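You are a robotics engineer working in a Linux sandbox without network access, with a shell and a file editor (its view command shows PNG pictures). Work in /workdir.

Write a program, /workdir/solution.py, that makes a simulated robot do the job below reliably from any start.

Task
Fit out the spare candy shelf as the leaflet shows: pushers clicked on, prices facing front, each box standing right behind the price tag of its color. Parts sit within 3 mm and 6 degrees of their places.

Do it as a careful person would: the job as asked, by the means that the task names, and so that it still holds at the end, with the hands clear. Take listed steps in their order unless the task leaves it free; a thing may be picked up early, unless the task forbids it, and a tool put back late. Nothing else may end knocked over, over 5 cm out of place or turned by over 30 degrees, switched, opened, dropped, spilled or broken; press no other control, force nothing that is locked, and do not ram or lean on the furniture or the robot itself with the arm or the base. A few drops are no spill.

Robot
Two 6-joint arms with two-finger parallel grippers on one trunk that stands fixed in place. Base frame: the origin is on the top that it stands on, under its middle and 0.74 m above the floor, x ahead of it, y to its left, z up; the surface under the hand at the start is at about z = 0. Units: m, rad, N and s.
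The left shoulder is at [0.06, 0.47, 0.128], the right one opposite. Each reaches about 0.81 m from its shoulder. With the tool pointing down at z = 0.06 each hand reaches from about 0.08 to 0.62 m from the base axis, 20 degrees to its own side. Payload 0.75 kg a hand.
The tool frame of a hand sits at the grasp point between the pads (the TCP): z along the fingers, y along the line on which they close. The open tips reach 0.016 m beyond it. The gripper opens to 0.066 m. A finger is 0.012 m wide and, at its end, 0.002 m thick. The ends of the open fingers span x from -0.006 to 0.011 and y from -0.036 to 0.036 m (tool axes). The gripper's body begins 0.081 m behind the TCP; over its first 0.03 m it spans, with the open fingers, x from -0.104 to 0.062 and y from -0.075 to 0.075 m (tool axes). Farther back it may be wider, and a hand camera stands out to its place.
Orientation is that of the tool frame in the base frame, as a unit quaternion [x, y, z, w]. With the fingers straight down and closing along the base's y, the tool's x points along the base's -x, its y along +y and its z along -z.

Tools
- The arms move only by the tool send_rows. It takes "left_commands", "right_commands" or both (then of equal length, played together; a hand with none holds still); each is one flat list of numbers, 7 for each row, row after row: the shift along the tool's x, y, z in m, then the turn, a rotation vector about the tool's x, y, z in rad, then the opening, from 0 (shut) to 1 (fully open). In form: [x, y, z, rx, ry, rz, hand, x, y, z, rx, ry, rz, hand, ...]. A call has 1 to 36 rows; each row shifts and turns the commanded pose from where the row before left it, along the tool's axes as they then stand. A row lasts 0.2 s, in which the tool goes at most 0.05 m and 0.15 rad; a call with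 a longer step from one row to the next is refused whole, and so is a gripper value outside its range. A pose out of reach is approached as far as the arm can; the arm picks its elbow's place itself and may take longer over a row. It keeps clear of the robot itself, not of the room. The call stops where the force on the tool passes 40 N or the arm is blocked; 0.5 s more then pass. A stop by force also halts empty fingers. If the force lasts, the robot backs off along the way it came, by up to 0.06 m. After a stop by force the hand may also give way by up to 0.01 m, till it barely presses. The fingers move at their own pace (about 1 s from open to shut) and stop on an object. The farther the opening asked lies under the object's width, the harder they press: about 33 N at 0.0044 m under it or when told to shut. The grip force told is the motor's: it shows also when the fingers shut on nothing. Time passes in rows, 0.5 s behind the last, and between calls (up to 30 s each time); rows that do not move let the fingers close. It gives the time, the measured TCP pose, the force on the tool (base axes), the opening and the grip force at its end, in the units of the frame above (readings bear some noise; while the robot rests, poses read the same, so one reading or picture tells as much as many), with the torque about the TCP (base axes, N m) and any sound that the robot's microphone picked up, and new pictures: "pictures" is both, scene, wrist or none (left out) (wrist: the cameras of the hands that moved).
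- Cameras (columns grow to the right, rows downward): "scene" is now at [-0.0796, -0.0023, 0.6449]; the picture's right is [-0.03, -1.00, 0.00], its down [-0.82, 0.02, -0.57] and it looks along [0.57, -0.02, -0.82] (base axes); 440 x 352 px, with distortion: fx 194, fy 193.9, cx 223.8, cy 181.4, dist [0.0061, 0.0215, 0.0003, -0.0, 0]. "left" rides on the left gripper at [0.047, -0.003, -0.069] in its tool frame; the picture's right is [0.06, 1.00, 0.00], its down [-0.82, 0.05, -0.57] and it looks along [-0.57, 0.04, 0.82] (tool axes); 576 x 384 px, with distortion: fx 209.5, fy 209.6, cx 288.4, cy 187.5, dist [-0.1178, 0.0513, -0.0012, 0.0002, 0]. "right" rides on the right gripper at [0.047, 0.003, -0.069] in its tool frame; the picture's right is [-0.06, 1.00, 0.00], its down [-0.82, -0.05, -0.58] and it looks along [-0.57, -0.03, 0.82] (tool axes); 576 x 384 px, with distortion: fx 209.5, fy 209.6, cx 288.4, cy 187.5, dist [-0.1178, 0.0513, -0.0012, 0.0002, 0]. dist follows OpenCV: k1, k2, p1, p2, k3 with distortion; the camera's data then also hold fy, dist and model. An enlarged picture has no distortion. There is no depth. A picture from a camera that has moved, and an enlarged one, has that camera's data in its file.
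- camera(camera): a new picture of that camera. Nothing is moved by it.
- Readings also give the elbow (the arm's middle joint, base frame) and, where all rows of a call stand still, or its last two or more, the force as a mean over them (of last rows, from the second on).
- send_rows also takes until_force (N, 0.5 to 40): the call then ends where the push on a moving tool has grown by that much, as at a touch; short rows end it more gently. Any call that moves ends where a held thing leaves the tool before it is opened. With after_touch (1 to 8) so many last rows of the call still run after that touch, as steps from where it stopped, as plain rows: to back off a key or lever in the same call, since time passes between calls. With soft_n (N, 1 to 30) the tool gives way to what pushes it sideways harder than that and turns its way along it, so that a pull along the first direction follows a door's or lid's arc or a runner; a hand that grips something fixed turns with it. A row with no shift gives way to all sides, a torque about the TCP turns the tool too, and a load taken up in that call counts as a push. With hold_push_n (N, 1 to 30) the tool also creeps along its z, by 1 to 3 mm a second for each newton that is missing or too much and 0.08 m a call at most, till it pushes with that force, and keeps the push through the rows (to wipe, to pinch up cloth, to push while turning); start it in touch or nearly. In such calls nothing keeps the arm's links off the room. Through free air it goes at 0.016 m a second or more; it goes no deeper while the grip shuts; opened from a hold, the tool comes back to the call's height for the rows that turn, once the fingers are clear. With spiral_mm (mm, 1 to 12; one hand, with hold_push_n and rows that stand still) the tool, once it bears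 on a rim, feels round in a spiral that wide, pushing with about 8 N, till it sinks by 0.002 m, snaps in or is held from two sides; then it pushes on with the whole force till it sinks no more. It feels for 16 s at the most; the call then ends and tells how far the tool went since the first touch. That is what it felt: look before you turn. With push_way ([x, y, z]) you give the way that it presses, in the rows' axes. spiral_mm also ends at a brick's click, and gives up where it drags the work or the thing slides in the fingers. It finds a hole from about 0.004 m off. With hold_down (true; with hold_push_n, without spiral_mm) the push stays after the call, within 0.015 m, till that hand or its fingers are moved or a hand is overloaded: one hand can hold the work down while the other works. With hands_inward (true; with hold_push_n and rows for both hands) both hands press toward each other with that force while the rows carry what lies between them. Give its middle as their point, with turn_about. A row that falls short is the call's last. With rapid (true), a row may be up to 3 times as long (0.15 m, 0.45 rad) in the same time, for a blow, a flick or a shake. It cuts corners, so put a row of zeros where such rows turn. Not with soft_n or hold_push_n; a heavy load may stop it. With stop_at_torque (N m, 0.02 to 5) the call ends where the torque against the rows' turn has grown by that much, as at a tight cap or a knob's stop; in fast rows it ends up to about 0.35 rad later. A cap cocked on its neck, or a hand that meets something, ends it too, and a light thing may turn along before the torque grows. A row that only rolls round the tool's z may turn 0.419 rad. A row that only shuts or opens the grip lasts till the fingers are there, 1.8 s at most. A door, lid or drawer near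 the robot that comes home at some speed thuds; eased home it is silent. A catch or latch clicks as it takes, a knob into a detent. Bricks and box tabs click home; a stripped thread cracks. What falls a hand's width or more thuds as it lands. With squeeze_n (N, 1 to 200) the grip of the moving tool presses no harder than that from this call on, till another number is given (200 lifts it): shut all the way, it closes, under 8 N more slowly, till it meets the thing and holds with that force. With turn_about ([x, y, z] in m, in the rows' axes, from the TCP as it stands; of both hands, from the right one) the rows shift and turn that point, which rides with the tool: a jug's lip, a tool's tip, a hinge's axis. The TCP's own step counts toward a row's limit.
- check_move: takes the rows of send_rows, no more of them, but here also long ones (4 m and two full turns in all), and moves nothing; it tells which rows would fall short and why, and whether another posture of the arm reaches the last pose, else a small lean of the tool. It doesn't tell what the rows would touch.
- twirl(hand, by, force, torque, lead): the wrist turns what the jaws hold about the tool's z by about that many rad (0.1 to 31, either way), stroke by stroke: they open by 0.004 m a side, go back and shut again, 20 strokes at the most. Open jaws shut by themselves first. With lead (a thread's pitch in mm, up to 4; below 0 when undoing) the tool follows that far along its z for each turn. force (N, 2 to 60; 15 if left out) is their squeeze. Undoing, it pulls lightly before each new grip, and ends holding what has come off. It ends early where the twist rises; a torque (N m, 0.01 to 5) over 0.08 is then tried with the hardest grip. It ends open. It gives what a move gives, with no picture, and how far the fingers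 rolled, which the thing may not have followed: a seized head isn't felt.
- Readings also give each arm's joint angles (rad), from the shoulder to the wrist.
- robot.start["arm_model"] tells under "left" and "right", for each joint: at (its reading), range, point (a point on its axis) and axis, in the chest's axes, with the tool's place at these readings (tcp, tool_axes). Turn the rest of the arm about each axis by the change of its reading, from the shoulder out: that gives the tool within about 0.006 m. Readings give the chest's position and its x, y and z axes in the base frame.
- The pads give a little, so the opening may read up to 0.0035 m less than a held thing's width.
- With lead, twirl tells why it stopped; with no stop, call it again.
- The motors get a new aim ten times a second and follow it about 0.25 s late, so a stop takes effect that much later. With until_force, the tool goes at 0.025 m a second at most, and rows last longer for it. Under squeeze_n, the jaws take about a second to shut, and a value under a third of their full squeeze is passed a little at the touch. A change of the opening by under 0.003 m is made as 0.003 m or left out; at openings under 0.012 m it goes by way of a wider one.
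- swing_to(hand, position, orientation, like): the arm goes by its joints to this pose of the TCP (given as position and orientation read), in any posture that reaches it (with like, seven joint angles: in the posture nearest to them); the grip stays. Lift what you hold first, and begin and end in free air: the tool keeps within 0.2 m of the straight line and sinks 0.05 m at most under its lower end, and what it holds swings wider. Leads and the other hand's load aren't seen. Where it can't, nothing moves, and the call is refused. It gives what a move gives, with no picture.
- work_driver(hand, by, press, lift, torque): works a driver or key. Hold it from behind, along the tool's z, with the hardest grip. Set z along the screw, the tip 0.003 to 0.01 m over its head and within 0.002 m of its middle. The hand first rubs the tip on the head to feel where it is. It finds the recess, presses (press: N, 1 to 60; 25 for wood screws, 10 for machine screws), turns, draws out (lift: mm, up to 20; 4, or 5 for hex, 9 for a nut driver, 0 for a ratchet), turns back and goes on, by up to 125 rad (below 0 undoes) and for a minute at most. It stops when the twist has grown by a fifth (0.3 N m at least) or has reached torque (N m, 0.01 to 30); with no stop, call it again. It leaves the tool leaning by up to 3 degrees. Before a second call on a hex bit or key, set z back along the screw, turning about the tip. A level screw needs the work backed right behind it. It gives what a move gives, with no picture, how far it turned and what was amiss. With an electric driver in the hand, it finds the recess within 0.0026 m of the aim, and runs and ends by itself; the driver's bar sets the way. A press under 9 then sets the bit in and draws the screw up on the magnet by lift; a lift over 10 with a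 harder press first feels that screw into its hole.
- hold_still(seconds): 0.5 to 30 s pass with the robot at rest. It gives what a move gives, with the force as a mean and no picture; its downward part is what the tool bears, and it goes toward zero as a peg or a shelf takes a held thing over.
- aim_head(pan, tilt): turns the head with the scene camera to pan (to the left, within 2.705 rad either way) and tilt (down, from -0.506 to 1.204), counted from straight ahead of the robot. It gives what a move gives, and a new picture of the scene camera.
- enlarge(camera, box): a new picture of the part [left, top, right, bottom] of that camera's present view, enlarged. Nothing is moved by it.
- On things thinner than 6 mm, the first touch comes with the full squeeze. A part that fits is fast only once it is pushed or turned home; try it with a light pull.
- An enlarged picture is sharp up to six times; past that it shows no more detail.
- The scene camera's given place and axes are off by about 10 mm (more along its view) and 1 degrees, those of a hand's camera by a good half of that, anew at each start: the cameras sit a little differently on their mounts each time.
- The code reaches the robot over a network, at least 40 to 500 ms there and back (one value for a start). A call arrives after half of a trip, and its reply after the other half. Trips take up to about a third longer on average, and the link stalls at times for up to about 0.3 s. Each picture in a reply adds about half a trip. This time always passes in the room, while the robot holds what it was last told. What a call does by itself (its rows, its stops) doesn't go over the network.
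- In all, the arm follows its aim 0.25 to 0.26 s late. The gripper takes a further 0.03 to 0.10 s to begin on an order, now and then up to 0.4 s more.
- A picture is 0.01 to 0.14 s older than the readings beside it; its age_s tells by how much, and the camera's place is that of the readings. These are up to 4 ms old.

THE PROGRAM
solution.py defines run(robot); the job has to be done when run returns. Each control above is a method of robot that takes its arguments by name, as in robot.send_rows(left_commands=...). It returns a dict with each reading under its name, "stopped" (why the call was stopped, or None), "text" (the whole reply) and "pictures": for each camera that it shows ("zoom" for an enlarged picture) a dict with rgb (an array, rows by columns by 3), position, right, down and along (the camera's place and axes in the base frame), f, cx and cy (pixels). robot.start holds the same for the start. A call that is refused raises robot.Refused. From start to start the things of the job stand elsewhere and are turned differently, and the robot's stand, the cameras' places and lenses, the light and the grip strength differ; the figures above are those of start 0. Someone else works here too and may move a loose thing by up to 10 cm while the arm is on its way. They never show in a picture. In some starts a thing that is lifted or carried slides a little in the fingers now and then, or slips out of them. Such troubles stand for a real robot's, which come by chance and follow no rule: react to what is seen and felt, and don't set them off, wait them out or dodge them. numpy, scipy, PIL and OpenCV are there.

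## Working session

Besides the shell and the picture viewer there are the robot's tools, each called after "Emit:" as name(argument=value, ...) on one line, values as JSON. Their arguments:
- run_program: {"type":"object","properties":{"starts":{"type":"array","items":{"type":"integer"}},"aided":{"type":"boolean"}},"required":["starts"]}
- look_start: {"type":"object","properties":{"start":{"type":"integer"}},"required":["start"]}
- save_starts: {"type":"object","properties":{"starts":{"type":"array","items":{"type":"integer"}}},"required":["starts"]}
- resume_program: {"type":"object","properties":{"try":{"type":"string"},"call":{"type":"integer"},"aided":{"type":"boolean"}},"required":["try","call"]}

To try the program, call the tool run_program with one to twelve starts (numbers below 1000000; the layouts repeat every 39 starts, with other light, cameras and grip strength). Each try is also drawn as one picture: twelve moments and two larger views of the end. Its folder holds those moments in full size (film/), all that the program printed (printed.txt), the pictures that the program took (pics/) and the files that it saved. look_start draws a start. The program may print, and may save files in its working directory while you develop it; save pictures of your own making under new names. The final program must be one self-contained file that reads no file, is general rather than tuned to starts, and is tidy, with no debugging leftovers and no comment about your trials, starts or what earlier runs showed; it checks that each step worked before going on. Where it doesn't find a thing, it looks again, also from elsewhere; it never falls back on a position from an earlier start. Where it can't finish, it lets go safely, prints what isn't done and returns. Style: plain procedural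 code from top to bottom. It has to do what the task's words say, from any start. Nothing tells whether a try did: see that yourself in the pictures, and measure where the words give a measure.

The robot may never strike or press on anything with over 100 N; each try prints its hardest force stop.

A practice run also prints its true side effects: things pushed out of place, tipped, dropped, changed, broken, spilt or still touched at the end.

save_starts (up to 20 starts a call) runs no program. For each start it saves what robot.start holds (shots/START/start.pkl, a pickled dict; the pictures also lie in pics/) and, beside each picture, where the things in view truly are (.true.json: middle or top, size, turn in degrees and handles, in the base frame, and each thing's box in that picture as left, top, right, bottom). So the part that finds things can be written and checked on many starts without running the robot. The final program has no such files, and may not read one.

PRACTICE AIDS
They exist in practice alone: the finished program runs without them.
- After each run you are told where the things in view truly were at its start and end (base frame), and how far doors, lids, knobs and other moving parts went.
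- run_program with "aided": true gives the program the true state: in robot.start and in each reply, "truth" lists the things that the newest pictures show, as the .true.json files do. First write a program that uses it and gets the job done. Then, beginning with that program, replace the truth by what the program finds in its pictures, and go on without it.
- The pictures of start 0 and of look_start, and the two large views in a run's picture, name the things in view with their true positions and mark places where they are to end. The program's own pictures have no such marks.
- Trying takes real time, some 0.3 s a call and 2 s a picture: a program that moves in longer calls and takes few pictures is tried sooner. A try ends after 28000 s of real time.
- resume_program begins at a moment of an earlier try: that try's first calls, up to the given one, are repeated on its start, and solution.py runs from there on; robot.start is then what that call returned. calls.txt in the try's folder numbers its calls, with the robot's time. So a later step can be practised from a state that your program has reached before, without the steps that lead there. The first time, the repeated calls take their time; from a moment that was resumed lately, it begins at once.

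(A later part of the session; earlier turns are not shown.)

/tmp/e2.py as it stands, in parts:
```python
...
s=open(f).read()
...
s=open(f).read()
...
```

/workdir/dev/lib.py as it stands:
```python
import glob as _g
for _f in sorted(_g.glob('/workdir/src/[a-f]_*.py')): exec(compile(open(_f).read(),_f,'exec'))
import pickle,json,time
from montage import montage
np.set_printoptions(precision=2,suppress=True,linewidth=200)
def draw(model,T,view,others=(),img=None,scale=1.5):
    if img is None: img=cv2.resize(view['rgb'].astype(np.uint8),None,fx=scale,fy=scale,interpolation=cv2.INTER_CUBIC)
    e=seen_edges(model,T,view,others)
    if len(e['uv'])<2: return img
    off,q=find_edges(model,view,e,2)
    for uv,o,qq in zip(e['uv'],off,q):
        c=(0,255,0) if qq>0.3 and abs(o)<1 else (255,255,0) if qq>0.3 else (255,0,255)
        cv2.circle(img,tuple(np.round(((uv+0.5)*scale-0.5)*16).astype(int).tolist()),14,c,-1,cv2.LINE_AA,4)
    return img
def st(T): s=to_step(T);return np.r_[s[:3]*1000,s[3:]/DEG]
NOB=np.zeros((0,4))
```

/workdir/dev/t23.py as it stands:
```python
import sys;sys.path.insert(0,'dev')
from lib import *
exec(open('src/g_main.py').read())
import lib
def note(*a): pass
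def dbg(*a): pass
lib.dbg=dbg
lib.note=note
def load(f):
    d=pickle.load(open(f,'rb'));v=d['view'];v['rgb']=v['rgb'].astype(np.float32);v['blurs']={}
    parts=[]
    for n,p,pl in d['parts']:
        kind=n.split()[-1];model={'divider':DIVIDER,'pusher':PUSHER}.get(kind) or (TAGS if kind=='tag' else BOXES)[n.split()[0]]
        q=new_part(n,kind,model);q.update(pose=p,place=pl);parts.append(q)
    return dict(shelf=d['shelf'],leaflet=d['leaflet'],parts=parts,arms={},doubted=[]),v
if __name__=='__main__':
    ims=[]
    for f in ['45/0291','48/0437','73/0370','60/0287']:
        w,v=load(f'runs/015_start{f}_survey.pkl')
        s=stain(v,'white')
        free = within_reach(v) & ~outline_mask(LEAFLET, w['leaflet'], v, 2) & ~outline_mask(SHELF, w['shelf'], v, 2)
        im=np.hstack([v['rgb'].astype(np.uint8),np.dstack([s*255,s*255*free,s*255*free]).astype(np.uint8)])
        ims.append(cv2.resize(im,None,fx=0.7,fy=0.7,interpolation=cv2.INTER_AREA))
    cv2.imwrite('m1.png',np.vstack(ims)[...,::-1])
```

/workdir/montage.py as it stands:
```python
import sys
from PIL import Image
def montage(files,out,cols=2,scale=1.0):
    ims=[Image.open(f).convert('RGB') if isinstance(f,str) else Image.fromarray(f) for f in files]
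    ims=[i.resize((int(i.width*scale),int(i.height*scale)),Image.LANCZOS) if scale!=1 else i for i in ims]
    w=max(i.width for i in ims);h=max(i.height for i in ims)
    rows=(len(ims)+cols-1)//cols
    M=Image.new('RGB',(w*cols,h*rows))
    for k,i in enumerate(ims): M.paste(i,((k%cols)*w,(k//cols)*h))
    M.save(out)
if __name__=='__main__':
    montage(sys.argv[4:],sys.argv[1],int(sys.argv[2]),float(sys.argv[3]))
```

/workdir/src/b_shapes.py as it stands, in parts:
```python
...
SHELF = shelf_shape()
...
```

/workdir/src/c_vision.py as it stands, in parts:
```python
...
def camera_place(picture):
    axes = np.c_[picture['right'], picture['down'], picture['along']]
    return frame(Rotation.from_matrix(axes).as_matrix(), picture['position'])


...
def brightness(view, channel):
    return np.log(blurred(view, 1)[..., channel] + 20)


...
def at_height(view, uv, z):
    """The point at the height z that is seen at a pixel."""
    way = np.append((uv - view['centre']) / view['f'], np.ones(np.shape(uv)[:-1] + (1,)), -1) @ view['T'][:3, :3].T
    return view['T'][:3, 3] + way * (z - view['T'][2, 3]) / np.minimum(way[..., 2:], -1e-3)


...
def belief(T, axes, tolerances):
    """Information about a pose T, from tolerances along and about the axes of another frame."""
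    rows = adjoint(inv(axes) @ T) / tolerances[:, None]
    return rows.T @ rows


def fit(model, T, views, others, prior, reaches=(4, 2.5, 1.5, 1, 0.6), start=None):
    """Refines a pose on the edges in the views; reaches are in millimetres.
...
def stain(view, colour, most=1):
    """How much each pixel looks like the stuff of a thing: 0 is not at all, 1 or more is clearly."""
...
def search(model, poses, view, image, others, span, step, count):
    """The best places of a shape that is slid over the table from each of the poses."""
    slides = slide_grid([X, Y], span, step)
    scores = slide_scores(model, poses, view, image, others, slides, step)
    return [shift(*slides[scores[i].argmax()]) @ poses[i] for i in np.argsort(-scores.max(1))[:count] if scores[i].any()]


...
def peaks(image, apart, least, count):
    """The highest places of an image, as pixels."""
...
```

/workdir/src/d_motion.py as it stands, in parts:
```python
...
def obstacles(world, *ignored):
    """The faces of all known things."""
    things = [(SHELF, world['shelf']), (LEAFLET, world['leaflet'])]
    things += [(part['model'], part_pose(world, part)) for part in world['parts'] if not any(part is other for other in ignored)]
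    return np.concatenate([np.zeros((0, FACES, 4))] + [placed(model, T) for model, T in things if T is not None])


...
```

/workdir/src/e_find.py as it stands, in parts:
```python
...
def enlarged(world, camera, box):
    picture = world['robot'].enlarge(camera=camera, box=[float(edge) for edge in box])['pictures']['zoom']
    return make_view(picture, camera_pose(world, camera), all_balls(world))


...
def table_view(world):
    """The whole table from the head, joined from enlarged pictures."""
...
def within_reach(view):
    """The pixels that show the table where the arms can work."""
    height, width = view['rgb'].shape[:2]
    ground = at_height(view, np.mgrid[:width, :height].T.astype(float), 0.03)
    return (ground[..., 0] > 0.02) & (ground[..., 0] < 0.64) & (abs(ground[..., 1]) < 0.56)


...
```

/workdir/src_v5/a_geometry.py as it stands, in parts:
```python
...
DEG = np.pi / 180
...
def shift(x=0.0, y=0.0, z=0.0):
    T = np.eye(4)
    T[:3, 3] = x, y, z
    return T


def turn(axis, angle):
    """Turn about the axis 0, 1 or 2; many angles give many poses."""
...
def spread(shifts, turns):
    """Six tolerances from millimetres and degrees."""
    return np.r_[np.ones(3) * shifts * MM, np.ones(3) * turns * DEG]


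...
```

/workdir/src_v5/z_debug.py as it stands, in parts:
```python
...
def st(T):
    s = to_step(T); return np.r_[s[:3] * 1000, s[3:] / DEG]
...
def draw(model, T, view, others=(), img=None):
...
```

Emit:
run_program(starts=[131,132,133,134,136,140,141,142,143,144,145,148])

```text
start 131: the program ran to its end; ended at 1180 s after 784 calls; force stops 0; side effects: none; picture: runs/023_start131/film.png
truly, at the start (base frame, m): lane divider middle [0.384, 0.316, 0.033], turned -98.0 degrees; lane divider middle [0.376, 0.262, 0.033], turned -98.0 degrees; red price tag middle [0.486, -0.334, 0.023], turned -106.0 degrees; raisin box middle [0.363, -0.421, 0.05], turned 84.0 degrees; green price tag middle [0.317, -0.287, 0.023], turned -106.0 degrees; mint box middle [0.477, -0.424, 0.05], turned 125.0 degrees; yellow price tag middle [0.402, -0.31, 0.023], turned -106.0 degrees; fruit chew box middle [0.288, -0.388, 0.05], turned -106.0 degrees; lane pusher middle [0.272, 0.2, 0.022], turned 52.0 degrees; lane pusher middle [0.353, 0.169, 0.022], turned -15.0 degrees; lane pusher middle [0.451, 0.171, 0.036], turned -98.0 degrees; spare candy shelf middle [0.375, -0.06, 0.03], turned -95.0 degrees; divider tray middle [0.373, 0.237, 0.009], turned -98.0 degrees; candy tray middle [0.387, -0.363, 0.007], turned -106.0 degrees; candy shelf leaflet middle [0.63, 0.207, 0.133], turned -95.0 degrees
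truly, at the end (base frame, m): lane divider middle [0.372, -0.02, 0.034], turned 85.0 degrees; lane divider middle [0.365, -0.1, 0.034], turned -95.0 degrees; red price tag middle [0.27, 0.03, 0.027], turned -95.0 degrees; raisin box middle [0.291, 0.028, 0.051], turned 85.0 degrees; green price tag middle [0.262, -0.05, 0.027], turned -95.0 degrees; mint box middle [0.282, -0.053, 0.051], turned 85.0 degrees; yellow price tag middle [0.255, -0.131, 0.027], turned -95.0 degrees; fruit chew box middle [0.275, -0.133, 0.051], turned -95.0 degrees; lane pusher middle [0.42, -0.146, 0.041], turned -95.0 degrees; lane pusher middle [0.427, -0.065, 0.041], turned -95.0 degrees; lane pusher middle [0.434, 0.015, 0.041], turned -95.0 degrees; candy tray middle [0.386, -0.363, 0.007], turned -105.0 degrees; divider tray middle [0.373, 0.239, 0.009], turned -98.0 degrees
The shelf is fitted out.

start 132: the program ran to its end; ended at 1505 s after 837 calls; force stops 0; side effects: none; picture: runs/023_start132/film.png
truly, at the start (base frame, m): lane divider middle [0.285, 0.388, 0.033], turned -82.0 degrees; lane divider middle [0.293, 0.334, 0.033], turned -82.0 degrees; red price tag middle [0.423, -0.199, 0.023], turned -70.0 degrees; raisin box middle [0.376, -0.328, 0.05], turned -70.0 degrees; green price tag middle [0.257, -0.259, 0.023], turned -70.0 degrees; mint box middle [0.459, -0.298, 0.05], turned -70.0 degrees; yellow price tag middle [0.34, -0.229, 0.023], turned -70.0 degrees; fruit chew box middle [0.301, -0.365, 0.05], turned -38.0 degrees; lane pusher middle [0.206, 0.227, 0.022], turned -9.0 degrees; lane pusher middle [0.292, 0.243, 0.022], turned 141.0 degrees; lane pusher middle [0.381, 0.255, 0.022], turned 172.0 degrees;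 divider tray middle [0.296, 0.309, 0.009], turned -82.0 degrees; spare candy shelf middle [0.328, 0.029, 0.03], turned -88.0 degrees; candy tray middle [0.359, -0.281, 0.007], turned -70.0 degrees; candy shelf leaflet middle [0.551, 0.338, 0.133], turned -88.0 degrees
truly, at the end (base frame, m): lane divider middle [0.324, -0.015, 0.034], turned 92.0 degrees; lane divider middle [0.321, 0.066, 0.034], turned 92.0 degrees; red price tag middle [0.213, 0.102, 0.027], turned -88.0 degrees; raisin box middle [0.234, 0.103, 0.051], turned 91.0 degrees; green price tag middle [0.216, 0.022, 0.027], turned -88.0 degrees; mint box middle [0.238, 0.023, 0.051], turned -89.0 degrees; yellow price tag middle [0.218, -0.059, 0.027], turned -88.0 degrees; fruit chew box middle [0.241, -0.059, 0.051], turned 91.0 degrees; lane pusher middle [0.381, 0.027, 0.041], turned -88.0 degrees; lane pusher middle [0.384, -0.054, 0.041], turned -88.0 degrees; lane pusher middle [0.378, 0.108, 0.041], turned -88.0 degrees; divider tray middle [0.296, 0.309, 0.009], turned -82.0 degrees; candy tray middle [0.359, -0.281, 0.007], turned -70.0 degrees; candy shelf leaflet middle [0.551, 0.338, 0.133], turned -88.0 degrees
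Trying again: the pusher is not where it was
The shelf is fitted out.

start 133: the program ran to its end; ended at 1404 s after 776 calls; force stops 0; side effects: none; picture: runs/023_start133/film.png
truly, at the start (base frame, m): lane divider middle [0.374, 0.306, 0.033], turned -91.0 degrees; lane divider middle [0.373, 0.251, 0.033], turned -91.0 degrees; red price tag middle [0.511, -0.33, 0.023], turned -102.0 degrees; raisin box middle [0.402, -0.413, 0.05], turned -102.0 degrees; green price tag middle [0.339, -0.292, 0.023], turned -102.0 degrees; mint box middle [0.498, -0.451, 0.05], turned -30.0 degrees; yellow price tag middle [0.425, -0.311, 0.023], turned -102.0 degrees; fruit chew box middle [0.316, -0.395, 0.05], turned -102.0 degrees; lane pusher middle [0.281, 0.173, 0.036], turned -91.0 degrees; lane pusher middle [0.355, 0.189, 0.022], turned 140.0 degrees; lane pusher middle [0.457, 0.169, 0.036], turned -91.0 degrees; spare candy shelf middle [0.376, -0.059, 0.03], turned -91.0 degrees; divider tray middle [0.372, 0.226, 0.009], turned -91.0 degrees; candy tray middle [0.413, -0.365, 0.007], turned -102.0 degrees; candy shelf leaflet middle [0.617, 0.236, 0.133], turned -91.0 degrees
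truly, at the end (base frame, m): lane divider middle [0.371, -0.018, 0.034], turned 89.0 degrees; lane divider middle [0.369, -0.099, 0.034], turned -91.0 degrees; red price tag middle [0.265, 0.024, 0.027], turned -91.0 degrees; raisin box middle [0.287, 0.024, 0.051], turned 89.0 degrees; green price tag middle [0.263, -0.056, 0.027], turned -91.0 degrees; mint box middle [0.286, -0.058, 0.051], turned 90.0 degrees; yellow price tag middle [0.262, -0.137, 0.027], turned -91.0 degrees; fruit chew box middle [0.282, -0.138, 0.051], turned -91.0 degrees; lane pusher middle [0.429, -0.06, 0.041], turned -91.0 degrees; lane pusher middle [0.427, -0.141, 0.041], turned -91.0 degrees; lane pusher middle [0.43, 0.021, 0.041], turned -91.0 degrees; candy tray middle [0.413, -0.364, 0.007], turned -102.0 degrees; divider tray middle [0.372, 0.226, 0.009], turned -91.0 degrees
The shelf is fitted out.

start 134: the program ran to its end; ended at 1216 s after 820 calls; force stops 0; side effects: none; picture: runs/023_start134/film.png
truly, at the start (base frame, m): lane divider middle [0.386, 0.26, 0.033], turned -90.0 degrees; lane divider middle [0.386, 0.205, 0.033], turned -90.0 degrees; red price tag middle [0.424, -0.331, 0.023], turned -81.0 degrees; raisin box middle [0.353, -0.449, 0.05], turned -81.0 degrees; green price tag middle [0.25, -0.359, 0.023], turned -81.0 degrees; mint box middle [0.44, -0.435, 0.05], turned -81.0 degrees; yellow price tag middle [0.337, -0.345, 0.023], turned -81.0 degrees; fruit chew box middle [0.266, -0.462, 0.05], turned -81.0 degrees; lane pusher middle [0.288, 0.149, 0.022], turned -21.0 degrees; lane pusher middle [0.376, 0.148, 0.022], turned -127.0 degrees; lane pusher middle [0.472, 0.125, 0.036], turned -90.0 degrees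; spare candy shelf middle [0.374, -0.107, 0.03], turned -97.0 degrees; divider tray middle [0.386, 0.18, 0.009], turned -90.0 degrees; candy tray middle [0.345, -0.399, 0.007], turned -81.0 degrees; candy shelf leaflet middle [0.645, 0.161, 0.133], turned -97.0 degrees
truly, at the end (base frame, m): lane divider middle [0.364, -0.146, 0.034], turned 83.0 degrees; lane divider middle [0.373, -0.066, 0.034], turned -97.0 degrees; red price tag middle [0.272, -0.012, 0.027], turned -97.0 degrees; raisin box middle [0.294, -0.014, 0.051], turned 82.0 degrees; green price tag middle [0.262, -0.093, 0.027], turned -97.0 degrees; mint box middle [0.283, -0.095, 0.051], turned -97.0 degrees; yellow price tag middle [0.251, -0.173, 0.027], turned -97.0 degrees; fruit chew box middle [0.272, -0.175, 0.051], turned 82.0 degrees; lane pusher middle [0.426, -0.113, 0.041], turned -97.0 degrees; lane pusher middle [0.416, -0.193, 0.041], turned -97.0 degrees; lane pusher middle [0.436, -0.033, 0.041], turned -98.0 degrees; candy tray middle [0.346, -0.399, 0.007], turned -81.0 degrees; divider tray middle [0.386, 0.181, 0.009], turned -90.0 degrees
The shelf is fitted out.

start 136: the program ran to its end; ended at 2393 s after 2001 calls; force stops 0; side effects: none; picture: runs/023_start136/film.png
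truly, at the start (base frame, m): lane divider middle [0.31, 0.317, 0.033], turned -100.0 degrees; lane divider middle [0.301, 0.263, 0.033], turned -100.0 degrees; red price tag middle [0.409, -0.295, 0.023], turned -90.0 degrees; raisin box middle [0.328, -0.422, 0.05], turned -36.0 degrees; green price tag middle [0.233, -0.294, 0.023], turned -90.0 degrees; mint box middle [0.408, -0.4, 0.05], turned -90.0 degrees; yellow price tag middle [0.321, -0.294, 0.023], turned -90.0 degrees; fruit chew box middle [0.232, -0.399, 0.05], turned -90.0 degrees; lane pusher middle [0.199, 0.199, 0.036], turned -100.0 degrees; lane pusher middle [0.292, 0.169, 0.022], turned 180.0 degrees; lane pusher middle [0.372, 0.17, 0.036], turned -100.0 degrees; divider tray middle [0.297, 0.238, 0.009], turned -100.0 degrees; spare candy shelf middle [0.32, -0.033, 0.03], turned -91.0 degrees; candy shelf leaflet middle [0.559, 0.263, 0.133], turned -91.0 degrees; candy tray middle [0.321, -0.349, 0.007], turned -90.0 degrees
truly, at the end (base frame, m): lane divider middle [0.314, -0.069, 0.034], turned 88.0 degrees; lane divider middle [0.317, 0.012, 0.034], turned 88.0 degrees; red price tag middle [0.212, 0.057, 0.027], turned -92.0 degrees; raisin box middle [0.233, 0.058, 0.051], turned 87.0 degrees; green price tag middle [0.208, -0.024, 0.027], turned -92.0 degrees; mint box middle [0.229, -0.026, 0.051], turned -93.0 degrees; yellow price tag middle [0.205, -0.106, 0.027], turned -92.0 degrees; fruit chew box middle [0.228, -0.107, 0.051], turned 87.0 degrees; lane pusher middle [0.374, -0.031, 0.041], turned -92.0 degrees; lane pusher middle [0.37, -0.112, 0.041], turned -91.0 degrees; lane pusher middle [0.377, 0.05, 0.041], turned -93.0 degrees; candy tray middle [0.32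, -0.35, 0.007], turned -90.0 degrees; divider tray middle [0.297, 0.239, 0.009], turned -100.0 degrees
Trying again: the yellow box doesn't go in
Trying again: the yellow box doesn't go in
The shelf is fitted out.

start 140: the program ran to its end; ended at 1126 s after 752 calls; force stops 0; side effects: none; picture: runs/023_start140/film.png
truly, at the start (base frame, m): lane divider middle [0.261, 0.322, 0.033], turned -82.0 degrees; lane divider middle [0.269, 0.267, 0.033], turned -82.0 degrees; red price tag middle [0.462, -0.311, 0.023], turned -90.0 degrees; raisin box middle [0.375, -0.431, 0.05], turned -45.0 degrees; green price tag middle [0.286, -0.31, 0.023], turned -90.0 degrees; mint box middle [0.482, -0.428, 0.05], turned -54.0 degrees; yellow price tag middle [0.374, -0.31, 0.023], turned -90.0 degrees; fruit chew box middle [0.286, -0.415, 0.05], turned -90.0 degrees; lane pusher middle [0.192, 0.175, 0.036], turned -82.0 degrees; lane pusher middle [0.279, 0.188, 0.036], turned -82.0 degrees; lane pusher middle [0.366, 0.2, 0.036], turned -82.0 degrees; spare candy shelf middle [0.328, -0.053, 0.03], turned -85.0 degrees; divider tray middle [0.273, 0.242, 0.009], turned -82.0 degrees; candy shelf leaflet middle [0.537, 0.266, 0.133], turned -85.0 degrees; candy tray middle [0.374, -0.365, 0.007], turned -90.0 degrees
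truly, at the end (base frame, m): lane divider middle [0.326, -0.093, 0.034], turned -85.0 degrees; lane divider middle [0.32, -0.012, 0.034], turned 95.0 degrees; red price tag middle [0.209, 0.018, 0.027], turned -85.0 degrees; raisin box middle [0.229, 0.021, 0.051], turned 95.0 degrees; green price tag middle [0.215, -0.062, 0.027], turned -85.0 degrees; mint box middle [0.237, -0.06, 0.051], turned -85.0 degrees; yellow price tag middle [0.223, -0.142, 0.027], turned -85.0 degrees; fruit chew box middle [0.243, -0.141, 0.051], turned -85.0 degrees; lane pusher middle [0.388, -0.128, 0.041], turned -85.0 degrees; lane pusher middle [0.381, -0.048, 0.041], turned -85.0 degrees; lane pusher middle [0.374, 0.033, 0.041], turned -85.0 degrees; candy tray middle [0.374, -0.365, 0.007], turned -90.0 degrees; divider tray middle [0.273, 0.242, 0.009], turned -82.0 degrees; candy shelf leaflet middle [0.537, 0.266, 0.133], turned -85.0 degrees
The shelf is fitted out.

start 141: the program ran to its end; ended at 2380 s after 1538 calls; force stops 0; side effects: none; picture: runs/023_start141/film.png
truly, at the start (base frame, m): lane divider middle [0.249, 0.346, 0.033], turned -81.0 degrees; lane divider middle [0.258, 0.292, 0.033], turned -81.0 degrees; red price tag middle [0.488, -0.204, 0.023], turned -66.0 degrees; raisin box middle [0.438, -0.32, 0.05], turned 97.0 degrees; green price tag middle [0.327, -0.276, 0.023], turned -66.0 degrees; mint box middle [0.506, -0.285, 0.05], turned 89.0 degrees; yellow price tag middle [0.407, -0.24, 0.023], turned -66.0 degrees; fruit chew box middle [0.37, -0.372, 0.05], turned -66.0 degrees; lane pusher middle [0.182, 0.198, 0.036], turned -81.0 degrees; lane pusher middle [0.269, 0.213, 0.036], turned -81.0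 degrees; lane pusher middle [0.356, 0.227, 0.036], turned -81.0 degrees; spare candy shelf middle [0.349, -0.005, 0.03], turned -76.0 degrees; divider tray middle [0.262, 0.267, 0.009], turned -81.0 degrees; candy tray middle [0.43, -0.29, 0.007], turned -66.0 degrees; candy shelf leaflet middle [0.507, 0.342, 0.133], turned -76.0 degrees
truly, at the end (base frame, m): lane divider middle [0.247, 0.346, 0.033], turned -90.0 degrees; lane divider middle [0.367, -0.042, 0.034], turned -79.0 degrees; red price tag middle [0.488, -0.204, 0.023], turned -66.0 degrees; raisin box middle [0.449, -0.305, 0.05], turned 119.0 degrees; green price tag middle [0.327, -0.276, 0.023], turned -66.0 degrees; mint box middle [0.506, -0.285, 0.05], turned 89.0 degrees; yellow price tag middle [0.407, -0.24, 0.023], turned -66.0 degrees; fruit chew box middle [0.37, -0.372, 0.05], turned -66.0 degrees; lane pusher middle [0.182, 0.198, 0.036], turned -81.0 degrees; lane pusher middle [0.269, 0.213, 0.036], turned -81.0 degrees; lane pusher middle [0.356, 0.227, 0.036], turned -81.0 degrees; divider tray middle [0.262, 0.267, 0.009], turned -81.0 degrees; candy tray middle [0.43, -0.29, 0.007], turned -66.0 degrees; candy shelf leaflet middle [0.508, 0.342, 0.133], turned -76.0 degrees
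Trying again: the left arm can't reach along its way
Trying again: the divider can't be made out in the hand
Trying again: the divider doesn't go in
Trying again: the shelf is not to be seen
Trying again: the left arm can't reach along its way
Trying again: the divider doesn't go in
Trying again: the divider can't be made out in the hand
Trying again: the divider can't be made out in the hand
Trying again: the divider can't be made out in the hand
Trying again: the divider can't be made out in the hand
Trying again: the divider can't be made out in the hand
Not done: divider, pusher, pusher, pusher, red price tag, green price tag, yellow price tag, red box, green box, yellow box

start 142: the program ran to its end; ended at 1182 s after 791 calls; force stops 0; side effects: none; picture: runs/023_start142/film.png
truly, at the start (base frame, m): lane divider middle [0.382, 0.426, 0.033], turned -100.0 degrees; lane divider middle [0.373, 0.372, 0.033], turned -100.0 degrees; red price tag middle [0.368, -0.257, 0.023], turned -106.0 degrees; raisin box middle [0.273, -0.325, 0.05], turned 133.0 degrees; green price tag middle [0.199, -0.21, 0.023], turned -106.0 degrees; mint box middle [0.351, -0.365, 0.05], turned 29.0 degrees; yellow price tag middle [0.283, -0.233, 0.023], turned -106.0 degrees; fruit chew box middle [0.17, -0.311, 0.05], turned -106.0 degrees; lane pusher middle [0.262, 0.292, 0.022], turned 171.0 degrees; lane pusher middle [0.358, 0.293, 0.036], turned -100.0 degrees; lane pusher middle [0.436, 0.28, 0.022], turned 154.0 degrees; spare candy shelf middle [0.337, 0.025, 0.03], turned -102.0 degrees; candy tray middle [0.269, -0.286, 0.007], turned -106.0 degrees; divider tray middle [0.369, 0.347, 0.009], turned -100.0 degrees; candy shelf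 leaflet middle [0.629, 0.27, 0.133], turned -102.0 degrees
truly, at the end (base frame, m): lane divider middle [0.34, 0.066, 0.034], turned -102.0 degrees; lane divider middle [0.323, -0.014, 0.034], turned 78.0 degrees; red price tag middle [0.243, 0.128, 0.027], turned -102.0 degrees; raisin box middle [0.264, 0.122, 0.051], turned -100.0 degrees; green price tag middle [0.227, 0.048, 0.027], turned -102.0 degrees; mint box middle [0.249, 0.044, 0.051], turned 79.0 degrees; yellow price tag middle [0.21, -0.03, 0.027], turned -102.0 degrees; fruit chew box middle [0.231, -0.035, 0.051], turned -102.0 degrees; lane pusher middle [0.406, 0.093, 0.041], turned -102.0 degrees; lane pusher middle [0.389, 0.014, 0.041], turned -102.0 degrees; lane pusher middle [0.372, -0.065, 0.041], turned -102.0 degrees; candy tray middle [0.268, -0.286, 0.007], turned -106.0 degrees; divider tray middle [0.369, 0.347, 0.009], turned -100.0 degrees
Trying again: the pusher is not where it was
The shelf is fitted out.

start 143: the program ran to its end; ended at 1356 s after 768 calls; force stops 0; side effects: none; picture: runs/023_start143/film.png
truly, at the start (base frame, m): lane divider middle [0.273, 0.373, 0.033], turned -79.0 degrees; lane divider middle [0.284, 0.319, 0.033], turned -79.0 degrees; red price tag middle [0.5, -0.23, 0.023], turned -94.0 degrees; raisin box middle [0.406, -0.329, 0.05], turned -94.0 degrees; green price tag middle [0.325, -0.219, 0.023], turned -94.0 degrees; mint box middle [0.494, -0.335, 0.05], turned -94.0 degrees; yellow price tag middle [0.412, -0.225, 0.023], turned -94.0 degrees; fruit chew box middle [0.332, -0.344, 0.05], turned 113.0 degrees; lane pusher middle [0.211, 0.223, 0.036], turned -79.0 degrees; lane pusher middle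 [0.296, 0.264, 0.022], turned -4.0 degrees; lane pusher middle [0.384, 0.257, 0.036], turned -79.0 degrees; spare candy shelf middle [0.368, -0.004, 0.03], turned -81.0 degrees; divider tray middle [0.289, 0.294, 0.009], turned -79.0 degrees; candy tray middle [0.409, -0.279, 0.007], turned -94.0 degrees; candy shelf leaflet middle [0.552, 0.32, 0.133], turned -81.0 degrees
truly, at the end (base frame, m): lane divider middle [0.356, 0.035, 0.034], turned 99.0 degrees; lane divider middle [0.368, -0.045, 0.034], turned 99.0 degrees; red price tag middle [0.244, 0.059, 0.027], turned -81.0 degrees; raisin box middle [0.265, 0.061, 0.051], turned 100.0 degrees; green price tag middle [0.256, -0.021, 0.027], turned -81.0 degrees; mint box middle [0.278, -0.018, 0.051], turned -81.0 degrees; yellow price tag middle [0.269, -0.101, 0.027], turned -81.0 degrees; fruit chew box middle [0.29, -0.098, 0.051], turned 100.0 degrees; lane pusher middle [0.407, 0.084, 0.041], turned -82.0 degrees; lane pusher middle [0.432, -0.076, 0.041], turned -81.0 degrees; lane pusher middle [0.42, 0.004, 0.041], turned -81.0 degrees; divider tray middle [0.288, 0.295, 0.009], turned -79.0 degrees; candy tray middle [0.408, -0.28, 0.007], turned -93.0 degrees; candy shelf leaflet middle [0.552, 0.32, 0.133], turned -81.0 degrees
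The shelf is fitted out.

start 144: the program ran to its end; ended at 1523 s after 826 calls; force stops 0; side effects: none; picture: runs/023_start144/film.png
truly, at the start (base frame, m): lane divider middle [0.37, 0.353, 0.033], turned -100.0 degrees; lane divider middle [0.36, 0.299, 0.033], turned -100.0 degrees; red price tag middle [0.439, -0.293, 0.023], turned -111.0 degrees; raisin box middle [0.344, -0.351, 0.05], turned -35.0 degrees; green price tag middle [0.274, -0.231, 0.023], turned -111.0 degrees; mint box middle [0.402, -0.391, 0.05], turned -111.0 degrees; yellow price tag middle [0.357, -0.262, 0.023], turned -111.0 degrees; fruit chew box middle [0.237, -0.329, 0.05], turned -111.0 degrees; lane pusher middle [0.257, 0.237, 0.036], turned -100.0 degrees; lane pusher middle [0.344, 0.221, 0.036], turned -100.0 degrees; lane pusher middle [0.43, 0.205, 0.036], turned -100.0 degrees; divider tray middle [0.356, 0.275, 0.009], turned -100.0 degrees; spare candy shelf middle [0.346, -0.023, 0.03], turned -97.0 degrees; candy tray middle [0.337, -0.313, 0.007], turned -111.0 degrees; candy shelf leaflet middle [0.615, 0.246, 0.133], turned -97.0 degrees
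truly, at the end (base frame, m): lane divider middle [0.336, -0.063, 0.034], turned 83.0 degrees; lane divider middle [0.345, 0.018, 0.034], turned 83.0 degrees; red price tag middle [0.244, 0.071, 0.027], turned -97.0 degrees; raisin box middle [0.266, 0.069, 0.051], turned 83.0 degrees; green price tag middle [0.234, -0.009, 0.027], turned -97.0 degrees; mint box middle [0.255, -0.011, 0.051], turned -97.0 degrees; yellow price tag middle [0.224, -0.09, 0.027], turned -97.0 degrees; fruit chew box middle [0.246, -0.092, 0.051], turned -97.0 degrees; lane pusher middle [0.388, -0.11, 0.041], turned -97.0 degrees; lane pusher middle [0.398, -0.03, 0.041], turned -97.0 degrees; lane pusher middle [0.408, 0.051, 0.041], turned -97.0 degrees; candy tray middle [0.339, -0.314, 0.007], turned -111.0 degrees; divider tray middle [0.356, 0.274, 0.009], turned -101.0 degrees
The shelf is fitted out.

start 145: the program ran to its end; ended at 1170 s after 863 calls; force stops 0; side effects: none; picture: runs/023_start145/film.png
truly, at the start (base frame, m): lane divider middle [0.347, 0.311, 0.033], turned -97.0 degrees; lane divider middle [0.34, 0.256, 0.033], turned -97.0 degrees; red price tag middle [0.49, -0.252, 0.023], turned -90.0 degrees; raisin box middle [0.382, -0.332, 0.05], turned 147.0 degrees; green price tag middle [0.314, -0.252, 0.023], turned -90.0 degrees; mint box middle [0.49, -0.357, 0.05], turned -90.0 degrees; yellow price tag middle [0.402, -0.252, 0.023], turned -90.0 degrees; fruit chew box middle [0.314, -0.357, 0.05], turned -90.0 degrees; lane pusher middle [0.241, 0.188, 0.036], turned -97.0 degrees; lane pusher middle [0.328, 0.177, 0.036], turned -97.0 degrees; lane pusher middle [0.391, 0.159, 0.022], turned -169.0 degrees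; divider tray middle [0.337, 0.231, 0.009], turned -97.0 degrees; spare candy shelf middle [0.384, -0.048, 0.03], turned -86.0 degrees; candy tray middle [0.402, -0.307, 0.007], turned -90.0 degrees; candy shelf leaflet middle [0.599, 0.266, 0.133], turned -86.0 degrees
truly, at the end (base frame, m): lane divider middle [0.375, -0.008, 0.034], turned 94.0 degrees; lane divider middle [0.381, -0.089, 0.034], turned -86.0 degrees; red price tag middle [0.266, 0.025, 0.027], turned -86.0 degrees; raisin box middle [0.288, 0.026, 0.051], turned 95.0 degrees; green price tag middle [0.271, -0.055, 0.027], turned -86.0 degrees; mint box middle [0.292, -0.054, 0.051], turned 94.0 degrees; yellow price tag middle [0.276, -0.136, 0.027], turned -87.0 degrees; fruit chew box middle [0.299, -0.135, 0.051], turned -86.0 degrees; lane pusher middle [0.436, -0.045, 0.041], turned -86.0 degrees; lane pusher middle [0.431, 0.036, 0.041], turned -86.0 degrees; lane pusher middle [0.441, -0.126, 0.041], turned -86.0 degrees; candy tray middle [0.401, -0.307, 0.007], turned -90.0 degrees; divider tray middle [0.337, 0.231, 0.009], turned -97.0 degrees
The shelf is fitted out.

start 148: the program ran to its end; ended at 1311 s after 826 calls; force stops 0; side effects: none; picture: runs/023_start148/film.png
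truly, at the start (base frame, m): lane divider middle [0.353, 0.372, 0.033], turned -97.0 degrees; lane divider middle [0.346, 0.317, 0.033], turned -97.0 degrees; red price tag middle [0.436, -0.189, 0.023], turned -73.0 degrees; raisin box middle [0.384, -0.315, 0.05], turned -73.0 degrees; green price tag middle [0.268, -0.241, 0.023], turned -73.0 degrees; mint box middle [0.456, -0.266, 0.05], turned -88.0 degrees; yellow price tag middle [0.352, -0.215, 0.023], turned -73.0 degrees; fruit chew box middle [0.305, -0.322, 0.05], turned -162.0 degrees; lane pusher middle [0.24, 0.254, 0.022], turned -175.0 degrees; lane pusher middle [0.334, 0.238, 0.036], turned -97.0 degrees; lane pusher middle [0.421, 0.227, 0.036], turned -97.0 degrees; divider tray middle [0.343, 0.292, 0.009], turned -97.0 degrees; candy shelf leaflet middle [0.604, 0.321, 0.133], turned -92.0 degrees; candy tray middle [0.369, -0.268, 0.007], turned -73.0 degrees; spare candy shelf middle [0.361, 0.027, 0.03], turned -92.0 degrees
truly, at the end (base frame, m): lane divider middle [0.356, 0.068, 0.034], turned 88.0 degrees; lane divider middle [0.353, -0.013, 0.034], turned 88.0 degrees; red price tag middle [0.25, 0.112, 0.027], turned -91.0 degrees; raisin box middle [0.271, 0.111, 0.051], turned -93.0 degrees; green price tag middle [0.248, 0.03, 0.027], turned -91.0 degrees; mint box middle [0.269, 0.03, 0.051], turned -91.0 degrees; yellow price tag middle [0.246, -0.05, 0.027], turned -92.0 degrees; fruit chew box middle [0.266, -0.051, 0.051], turned -92.0 degrees; lane pusher middle [0.411, -0.055, 0.041], turned -92.0 degrees; lane pusher middle [0.413, 0.026, 0.041], turned -92.0 degrees; lane pusher middle [0.415, 0.107, 0.041], turned -92.0 degrees; divider tray middle [0.343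, 0.293, 0.009], turned -97.0 degrees; candy tray middle [0.368, -0.268, 0.007], turned -73.0 degrees
The shelf is fitted out.
```

```bash
cd /workdir; grep -v "lower\|sight\| read \|  view" runs/023_start141/log.txt | cut -c1-125 | head -48; python3 montage.py /tmp/g.png 1 0.8 $(ls runs/023_start141/*_grip.jpg | head -4)
```

```text
leaflet 0.79
['red', 'green', 'yellow'] [141.6 300.    0.   -0.   -0.1   0. ]
    shelf 0.52 [-0. -0.  0.]
calibrated 8 8 0.7469408481030102 [-11.3  -4.6  -0.7] 102.2
    shelf 0.52 [ 0. -0.  0.]
calibrated 8 8 0.9912131998467404 [-2.4 -1.1  0.2] 157.2
    shelf 0.52 [-0.  0. -0.]
  MISSING pusher
  MISSING green price tag
  MISSING red box
  MISSING green box
  MISSING yellow box
SEEK pusher [176.6 198.9  24. ]
   0068_seek pusher 0.88 [177.2 196.4   5.7  -0.4  -0.2   9.7] 0.75 [177.1 196.9   5.6   2.    0.   10.2] 178.2
   0072_seek pusher 0.65 [177.2 196.7   4.1  -0.    0.    9.6] 0.65 [177.2 196.7   4.1  -0.    0.    9.6] 202.8
SEEK green price tag [ 563.8 -300.4   23. ]
   0075_seek green price tag 0.61 [ 488.8 -353.4   -0.4    0.2    2.5  141.1] 0.42 [ 503.5 -309.5    4.4    1.    -0.1    1.9
   0078_seek green price tag 0.22 [ 494.7 -334.7    1.9   19.4   -6.6  159.3] 0.17 [ 503.3 -309.9    3.5   -2.6    2.2    2.2
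SEEK green price tag [ 557.6 -339.9   20. ]
   0081_seek green price tag 0.51 [ 512.8 -307.2    3.9    2.     3.4    5.9] 0.47 [ 525.1 -328.    16.4   21.8    8.5   77.5
   0084_seek green price tag 0.17 [ 500.9 -308.4   10.3   -0.3   -0.1   28.9] 0.08 [ 511.2 -306.6    6.1    2.     3.     7.4
SEEK green price tag [ 517.3 -263.8   20. ]
   0087_seek green price tag 0.42 [ 540.1 -357.4   16.5   -3.8   -0.5   64.4] 0.42 [ 519.3 -343.8   16.5   21.7    7.2   49.5
SEEK green price tag [336.6  -7.6   0. ]
   0090_seek green price tag 0.23 [ 563.4 -300.8    3.7    2.     1.8  179.8] 271.9
SEEK green price tag [269.4 264.2   0. ]
   0093_seek green price tag 0.51 [ 317.  -305.     8.1   -9.1   91.2    3.7] 0.50 [ 351.2 -307.7   19.5    2.  -114.5    2. 
   0096_seek green price tag 0.26 [ 320.3 -278.6    5.4   -8.4   -4.8   12.7] 0.17 [ 321.2 -273.1    0.9   -0.2    0.8   24.9
SEEK green price tag [ 403.8 -279.4    0. ]
   0099_seek green price tag 0.56 [ 578.2 -293.3   11.8   -1.8    0.8  178.4] 0.51 [ 532.3 -247.1   25.8   15.    19.9   96.7
   0102_seek green price tag 0.06 [ 487.1 -316.8    5.7    5.7   -1.8   88.2] 0.05 [ 487.7 -317.9    6.     0.    -0.2   88. 
SEEK red box [ 440.4 -319.5   49.9]
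   0105_seek red box 0.84 [ 442.9 -305.6    3.3    0.     0.3   29. ] 0.84 [ 452.  -308.4   -0.5   -2.6   -3.6   27.5] 313.4
   0108_seek red box 0.76 [ 443.  -305.6    3.5   -0.     0.1   28.9] 0.76 [ 443.  -305.6    3.5   -0.     0.1   28.9] 327.2
SEEK green box [ 503.1 -282.3   49.5]
   0111_seek green box 0.77 [ 500.7 -285.6    2.1    0.3    0.3   -0.6] 0.59 [ 529.1 -292.5    9.6  -31.3    6.2  174.5] 342.
   0114_seek green box 0.75 [ 500.4 -285.8    3.2    0.1    0.1   -1.1] 0.75 [ 500.4 -285.8    3.2    0.1    0.1   -1.1] 357.
SEEK yellow box [ 374.  -375.9   50.3]
   0118_seek yellow box 0.76 [ 365.  -372.8    3.7    0.    -0.1   24.7] 0.51 [ 367.2 -377.1   22.3   -9.7    2.    22.2] 377
   0121_seek yellow box 0.76 [ 365.1 -372.9    3.6    0.1   -0.1   24.6] 0.76 [ 365.1 -372.9    3.6    0.1   -0.1   24.6] 393
PLAN divider 1.7 [('left', 34)] 393.7
   0124_take divider like 0.90 moved [-3.9 -0.4  0.   0.5  0.3  2. ] 409.5
   0128_take divider like 0.86 moved [-1.3  0.2  0.5  0.4  0.5  0. ] 414.7
   closed 0.0023 [-0.1  0.1  0.7  0.  -0.1 -0.4]
    shelf 0.57 [ 8.9 -0.1 -0.1]
   0140_grip divider like 0.49 moved [10.4 -0.3  1.  -0.1 -0.6  0.4] 437.3
    shelf 0.57 [ 0.   0.  -0.1]
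   0148_grip divider like 0.44 moved [-12.9   0.3  -0.1   0.1  -0.1  -0.4] 446.0
```

View /tmp/g.png

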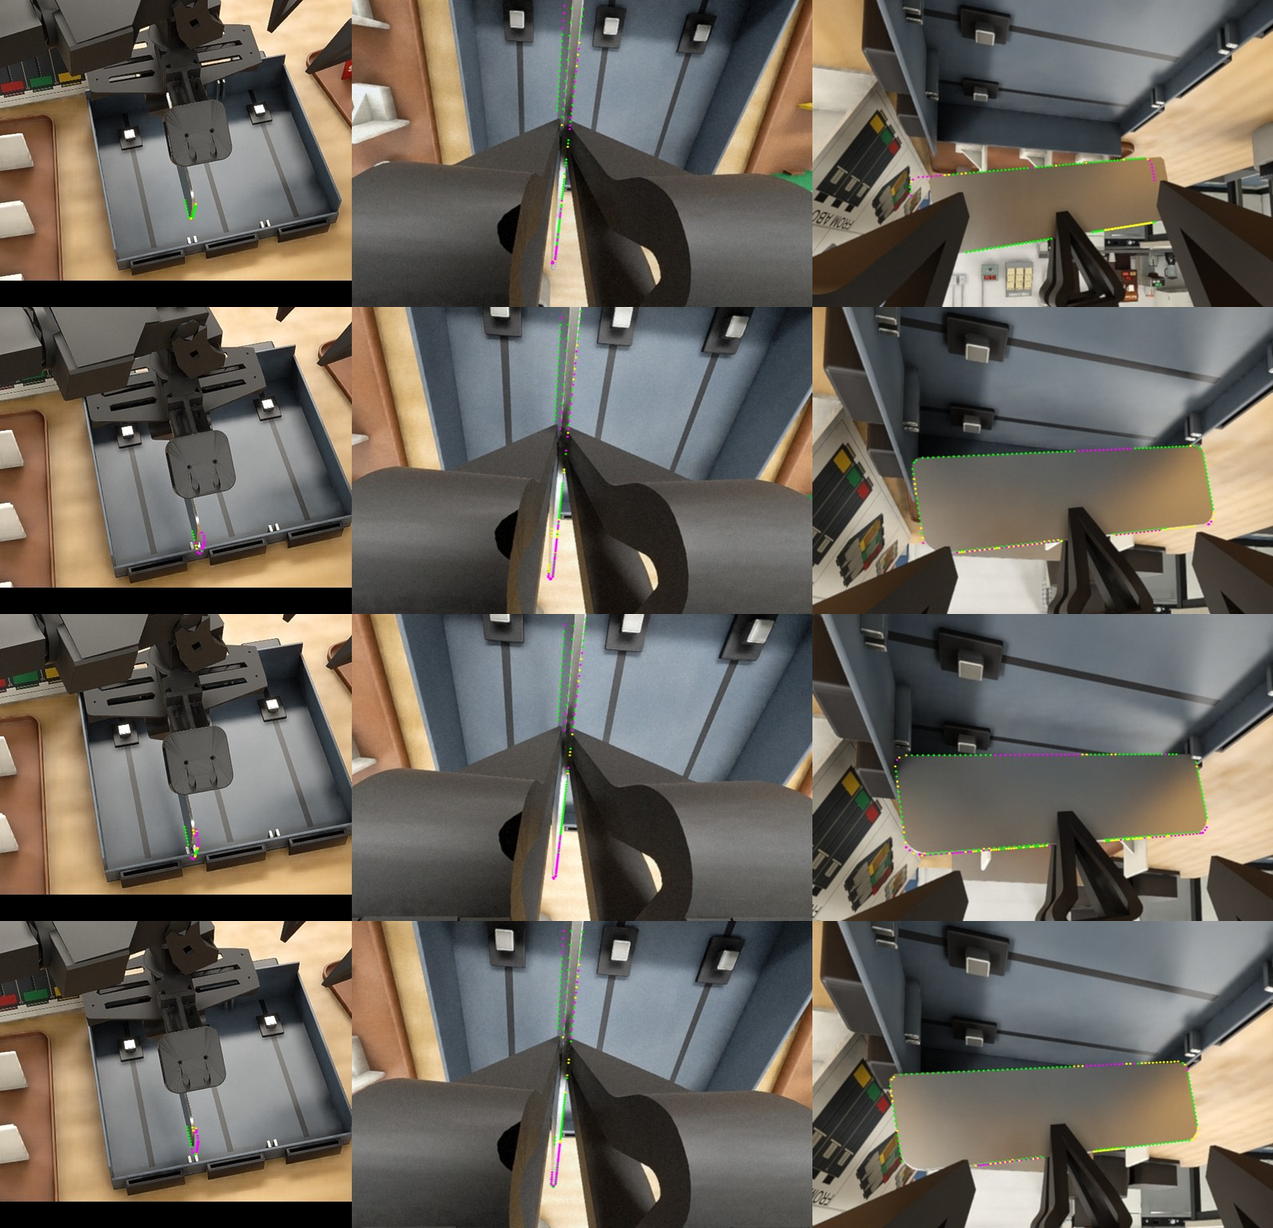

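```bash
cd /workdir && for f in runs/01[78]_*/log.txt runs/02[13]_*/log.txt; do grep -m1 "^    shelf" $f | awk '{print $2}'; done | sort | xargs; cat runs/023_start141/pics/005_zoom.json | tr -d ' \n' | cut -c1-400; echo; cat > dev/t57.py <<'E'
from t23 import *
import glob
from PIL import Image
def pic(f):
    d=json.load(open(f[:-4]+'.json'));d['rgb']=np.array(Image.open(f).convert('RGB'));return d
class R:
    def __init__(s,d):
        s.z=sorted(glob.glob(d+'/pics/0[01]*_zoom.png'));s.start=dict(pictures=dict(scene=pic(d+'/pics/000_scene.png')));s.head=pic(sorted(glob.glob(d+'/pics/00*_scene.png'))[1])
    def enlarge(s,**k): return dict(pictures=dict(zoom=pic(s.z.pop(0))))
def setup(d):
    r=R(d);w=dict(robot=r,scene=camera_place(r.head),shelf=None,leaflet=None,parts=[],arms={})
    lib.all_balls=lambda w:np.zeros((0,4))
    v=table_view(w);close=enlarged(w,'scene',[0,0,1,1]);return w,v,close
if __name__=='__main__':
    w,view,close=setup('runs/023_start141');tol=spread(15,2);others=obstacles(w)
    patch = cv2.morphologyEx(((stain(view, 'grey') > 0.5) & within_reach(view)).astype(np.uint8), cv2.MORPH_CLOSE, np.ones((9, 9)))
    depth = cv2.distanceTransform(np.pad(patch, 1), cv2.DIST_L2, 3)[1:-1, 1:-1]
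    uv=peaks(depth, 45, 0, 5)[0];print(at_height(view, uv, 0.01))
    poses = shift(*at_height(view, uv, 0.01)[:2]) @ turn(2, np.arange(-60, 61, 3) * DEG)
    guesses = search(SHELF, poses, view, brightness(view, 0), others, 0.06, 0.004, 4)
    fits = [fit(SHELF, T, [view], others, belief(T, T, tol), (8, 6, 4, 3, 2, 1.5)) for T in guesses]
    for g,f in zip(guesses,fits):print(st(g),st(f[0]),'%.2f'%f[1])
    T=max(fits,key=lambda r:r[1])[0];T,s,_=fit(SHELF, T, [close], others, belief(T, T, tol));print(st(T),s)
    cv2.imwrite('m1.png',draw(SHELF,T,close,(),None,2)[...,::-1])
E
python3 dev/t57.py
```

```text
0.52 0.76 0.77 0.77 0.77 0.78 0.78 0.79 0.79 0.79 0.79 0.79 0.79 0.79 0.79 0.79 0.80 0.80 0.80 0.80 0.80 0.81 0.81 0.81 0.81 0.81 0.81 0.81 0.82 0.82 0.82 0.82 0.82 0.82 0.82 0.82 0.83 0.83 0.83 0.83 0.83 0.83 0.84 0.85 0.85 0.85 0.86 0.86
{"position":[-0.0786,-0.0001,0.6459],"right":[-0.0014,-1.0,0.0],"down":[-0.8141,0.0011,-0.5807],"along":[0.5807,-0.0008,-0.8141],"f":648.4,"cx":623.9,"cy":383.9,"age_s":0.087}

[0.26 0.05 0.01]
[322.88  -8.34   0.     0.     0.    12.  ] [335.57  -7.71 -13.75   1.42  -4.37  14.  ] 0.57
[310.88  71.66   0.     0.     0.    15.  ] [320.79  71.87 -13.68   0.38   0.16  13.61] 0.50
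[322.88  -4.34   0.     0.     0.     9.  ] [327.92  -7.58  -3.51   2.98   0.99  12.87] 0.38
[322.88  -4.34   0.     0.     0.    18.  ] [340.08  -7.99 -22.53  -4.25  -1.73  13.99] 0.48
[336.62  -7.59 -14.78   1.28  -4.59  13.91] 0.5032692393301575
```

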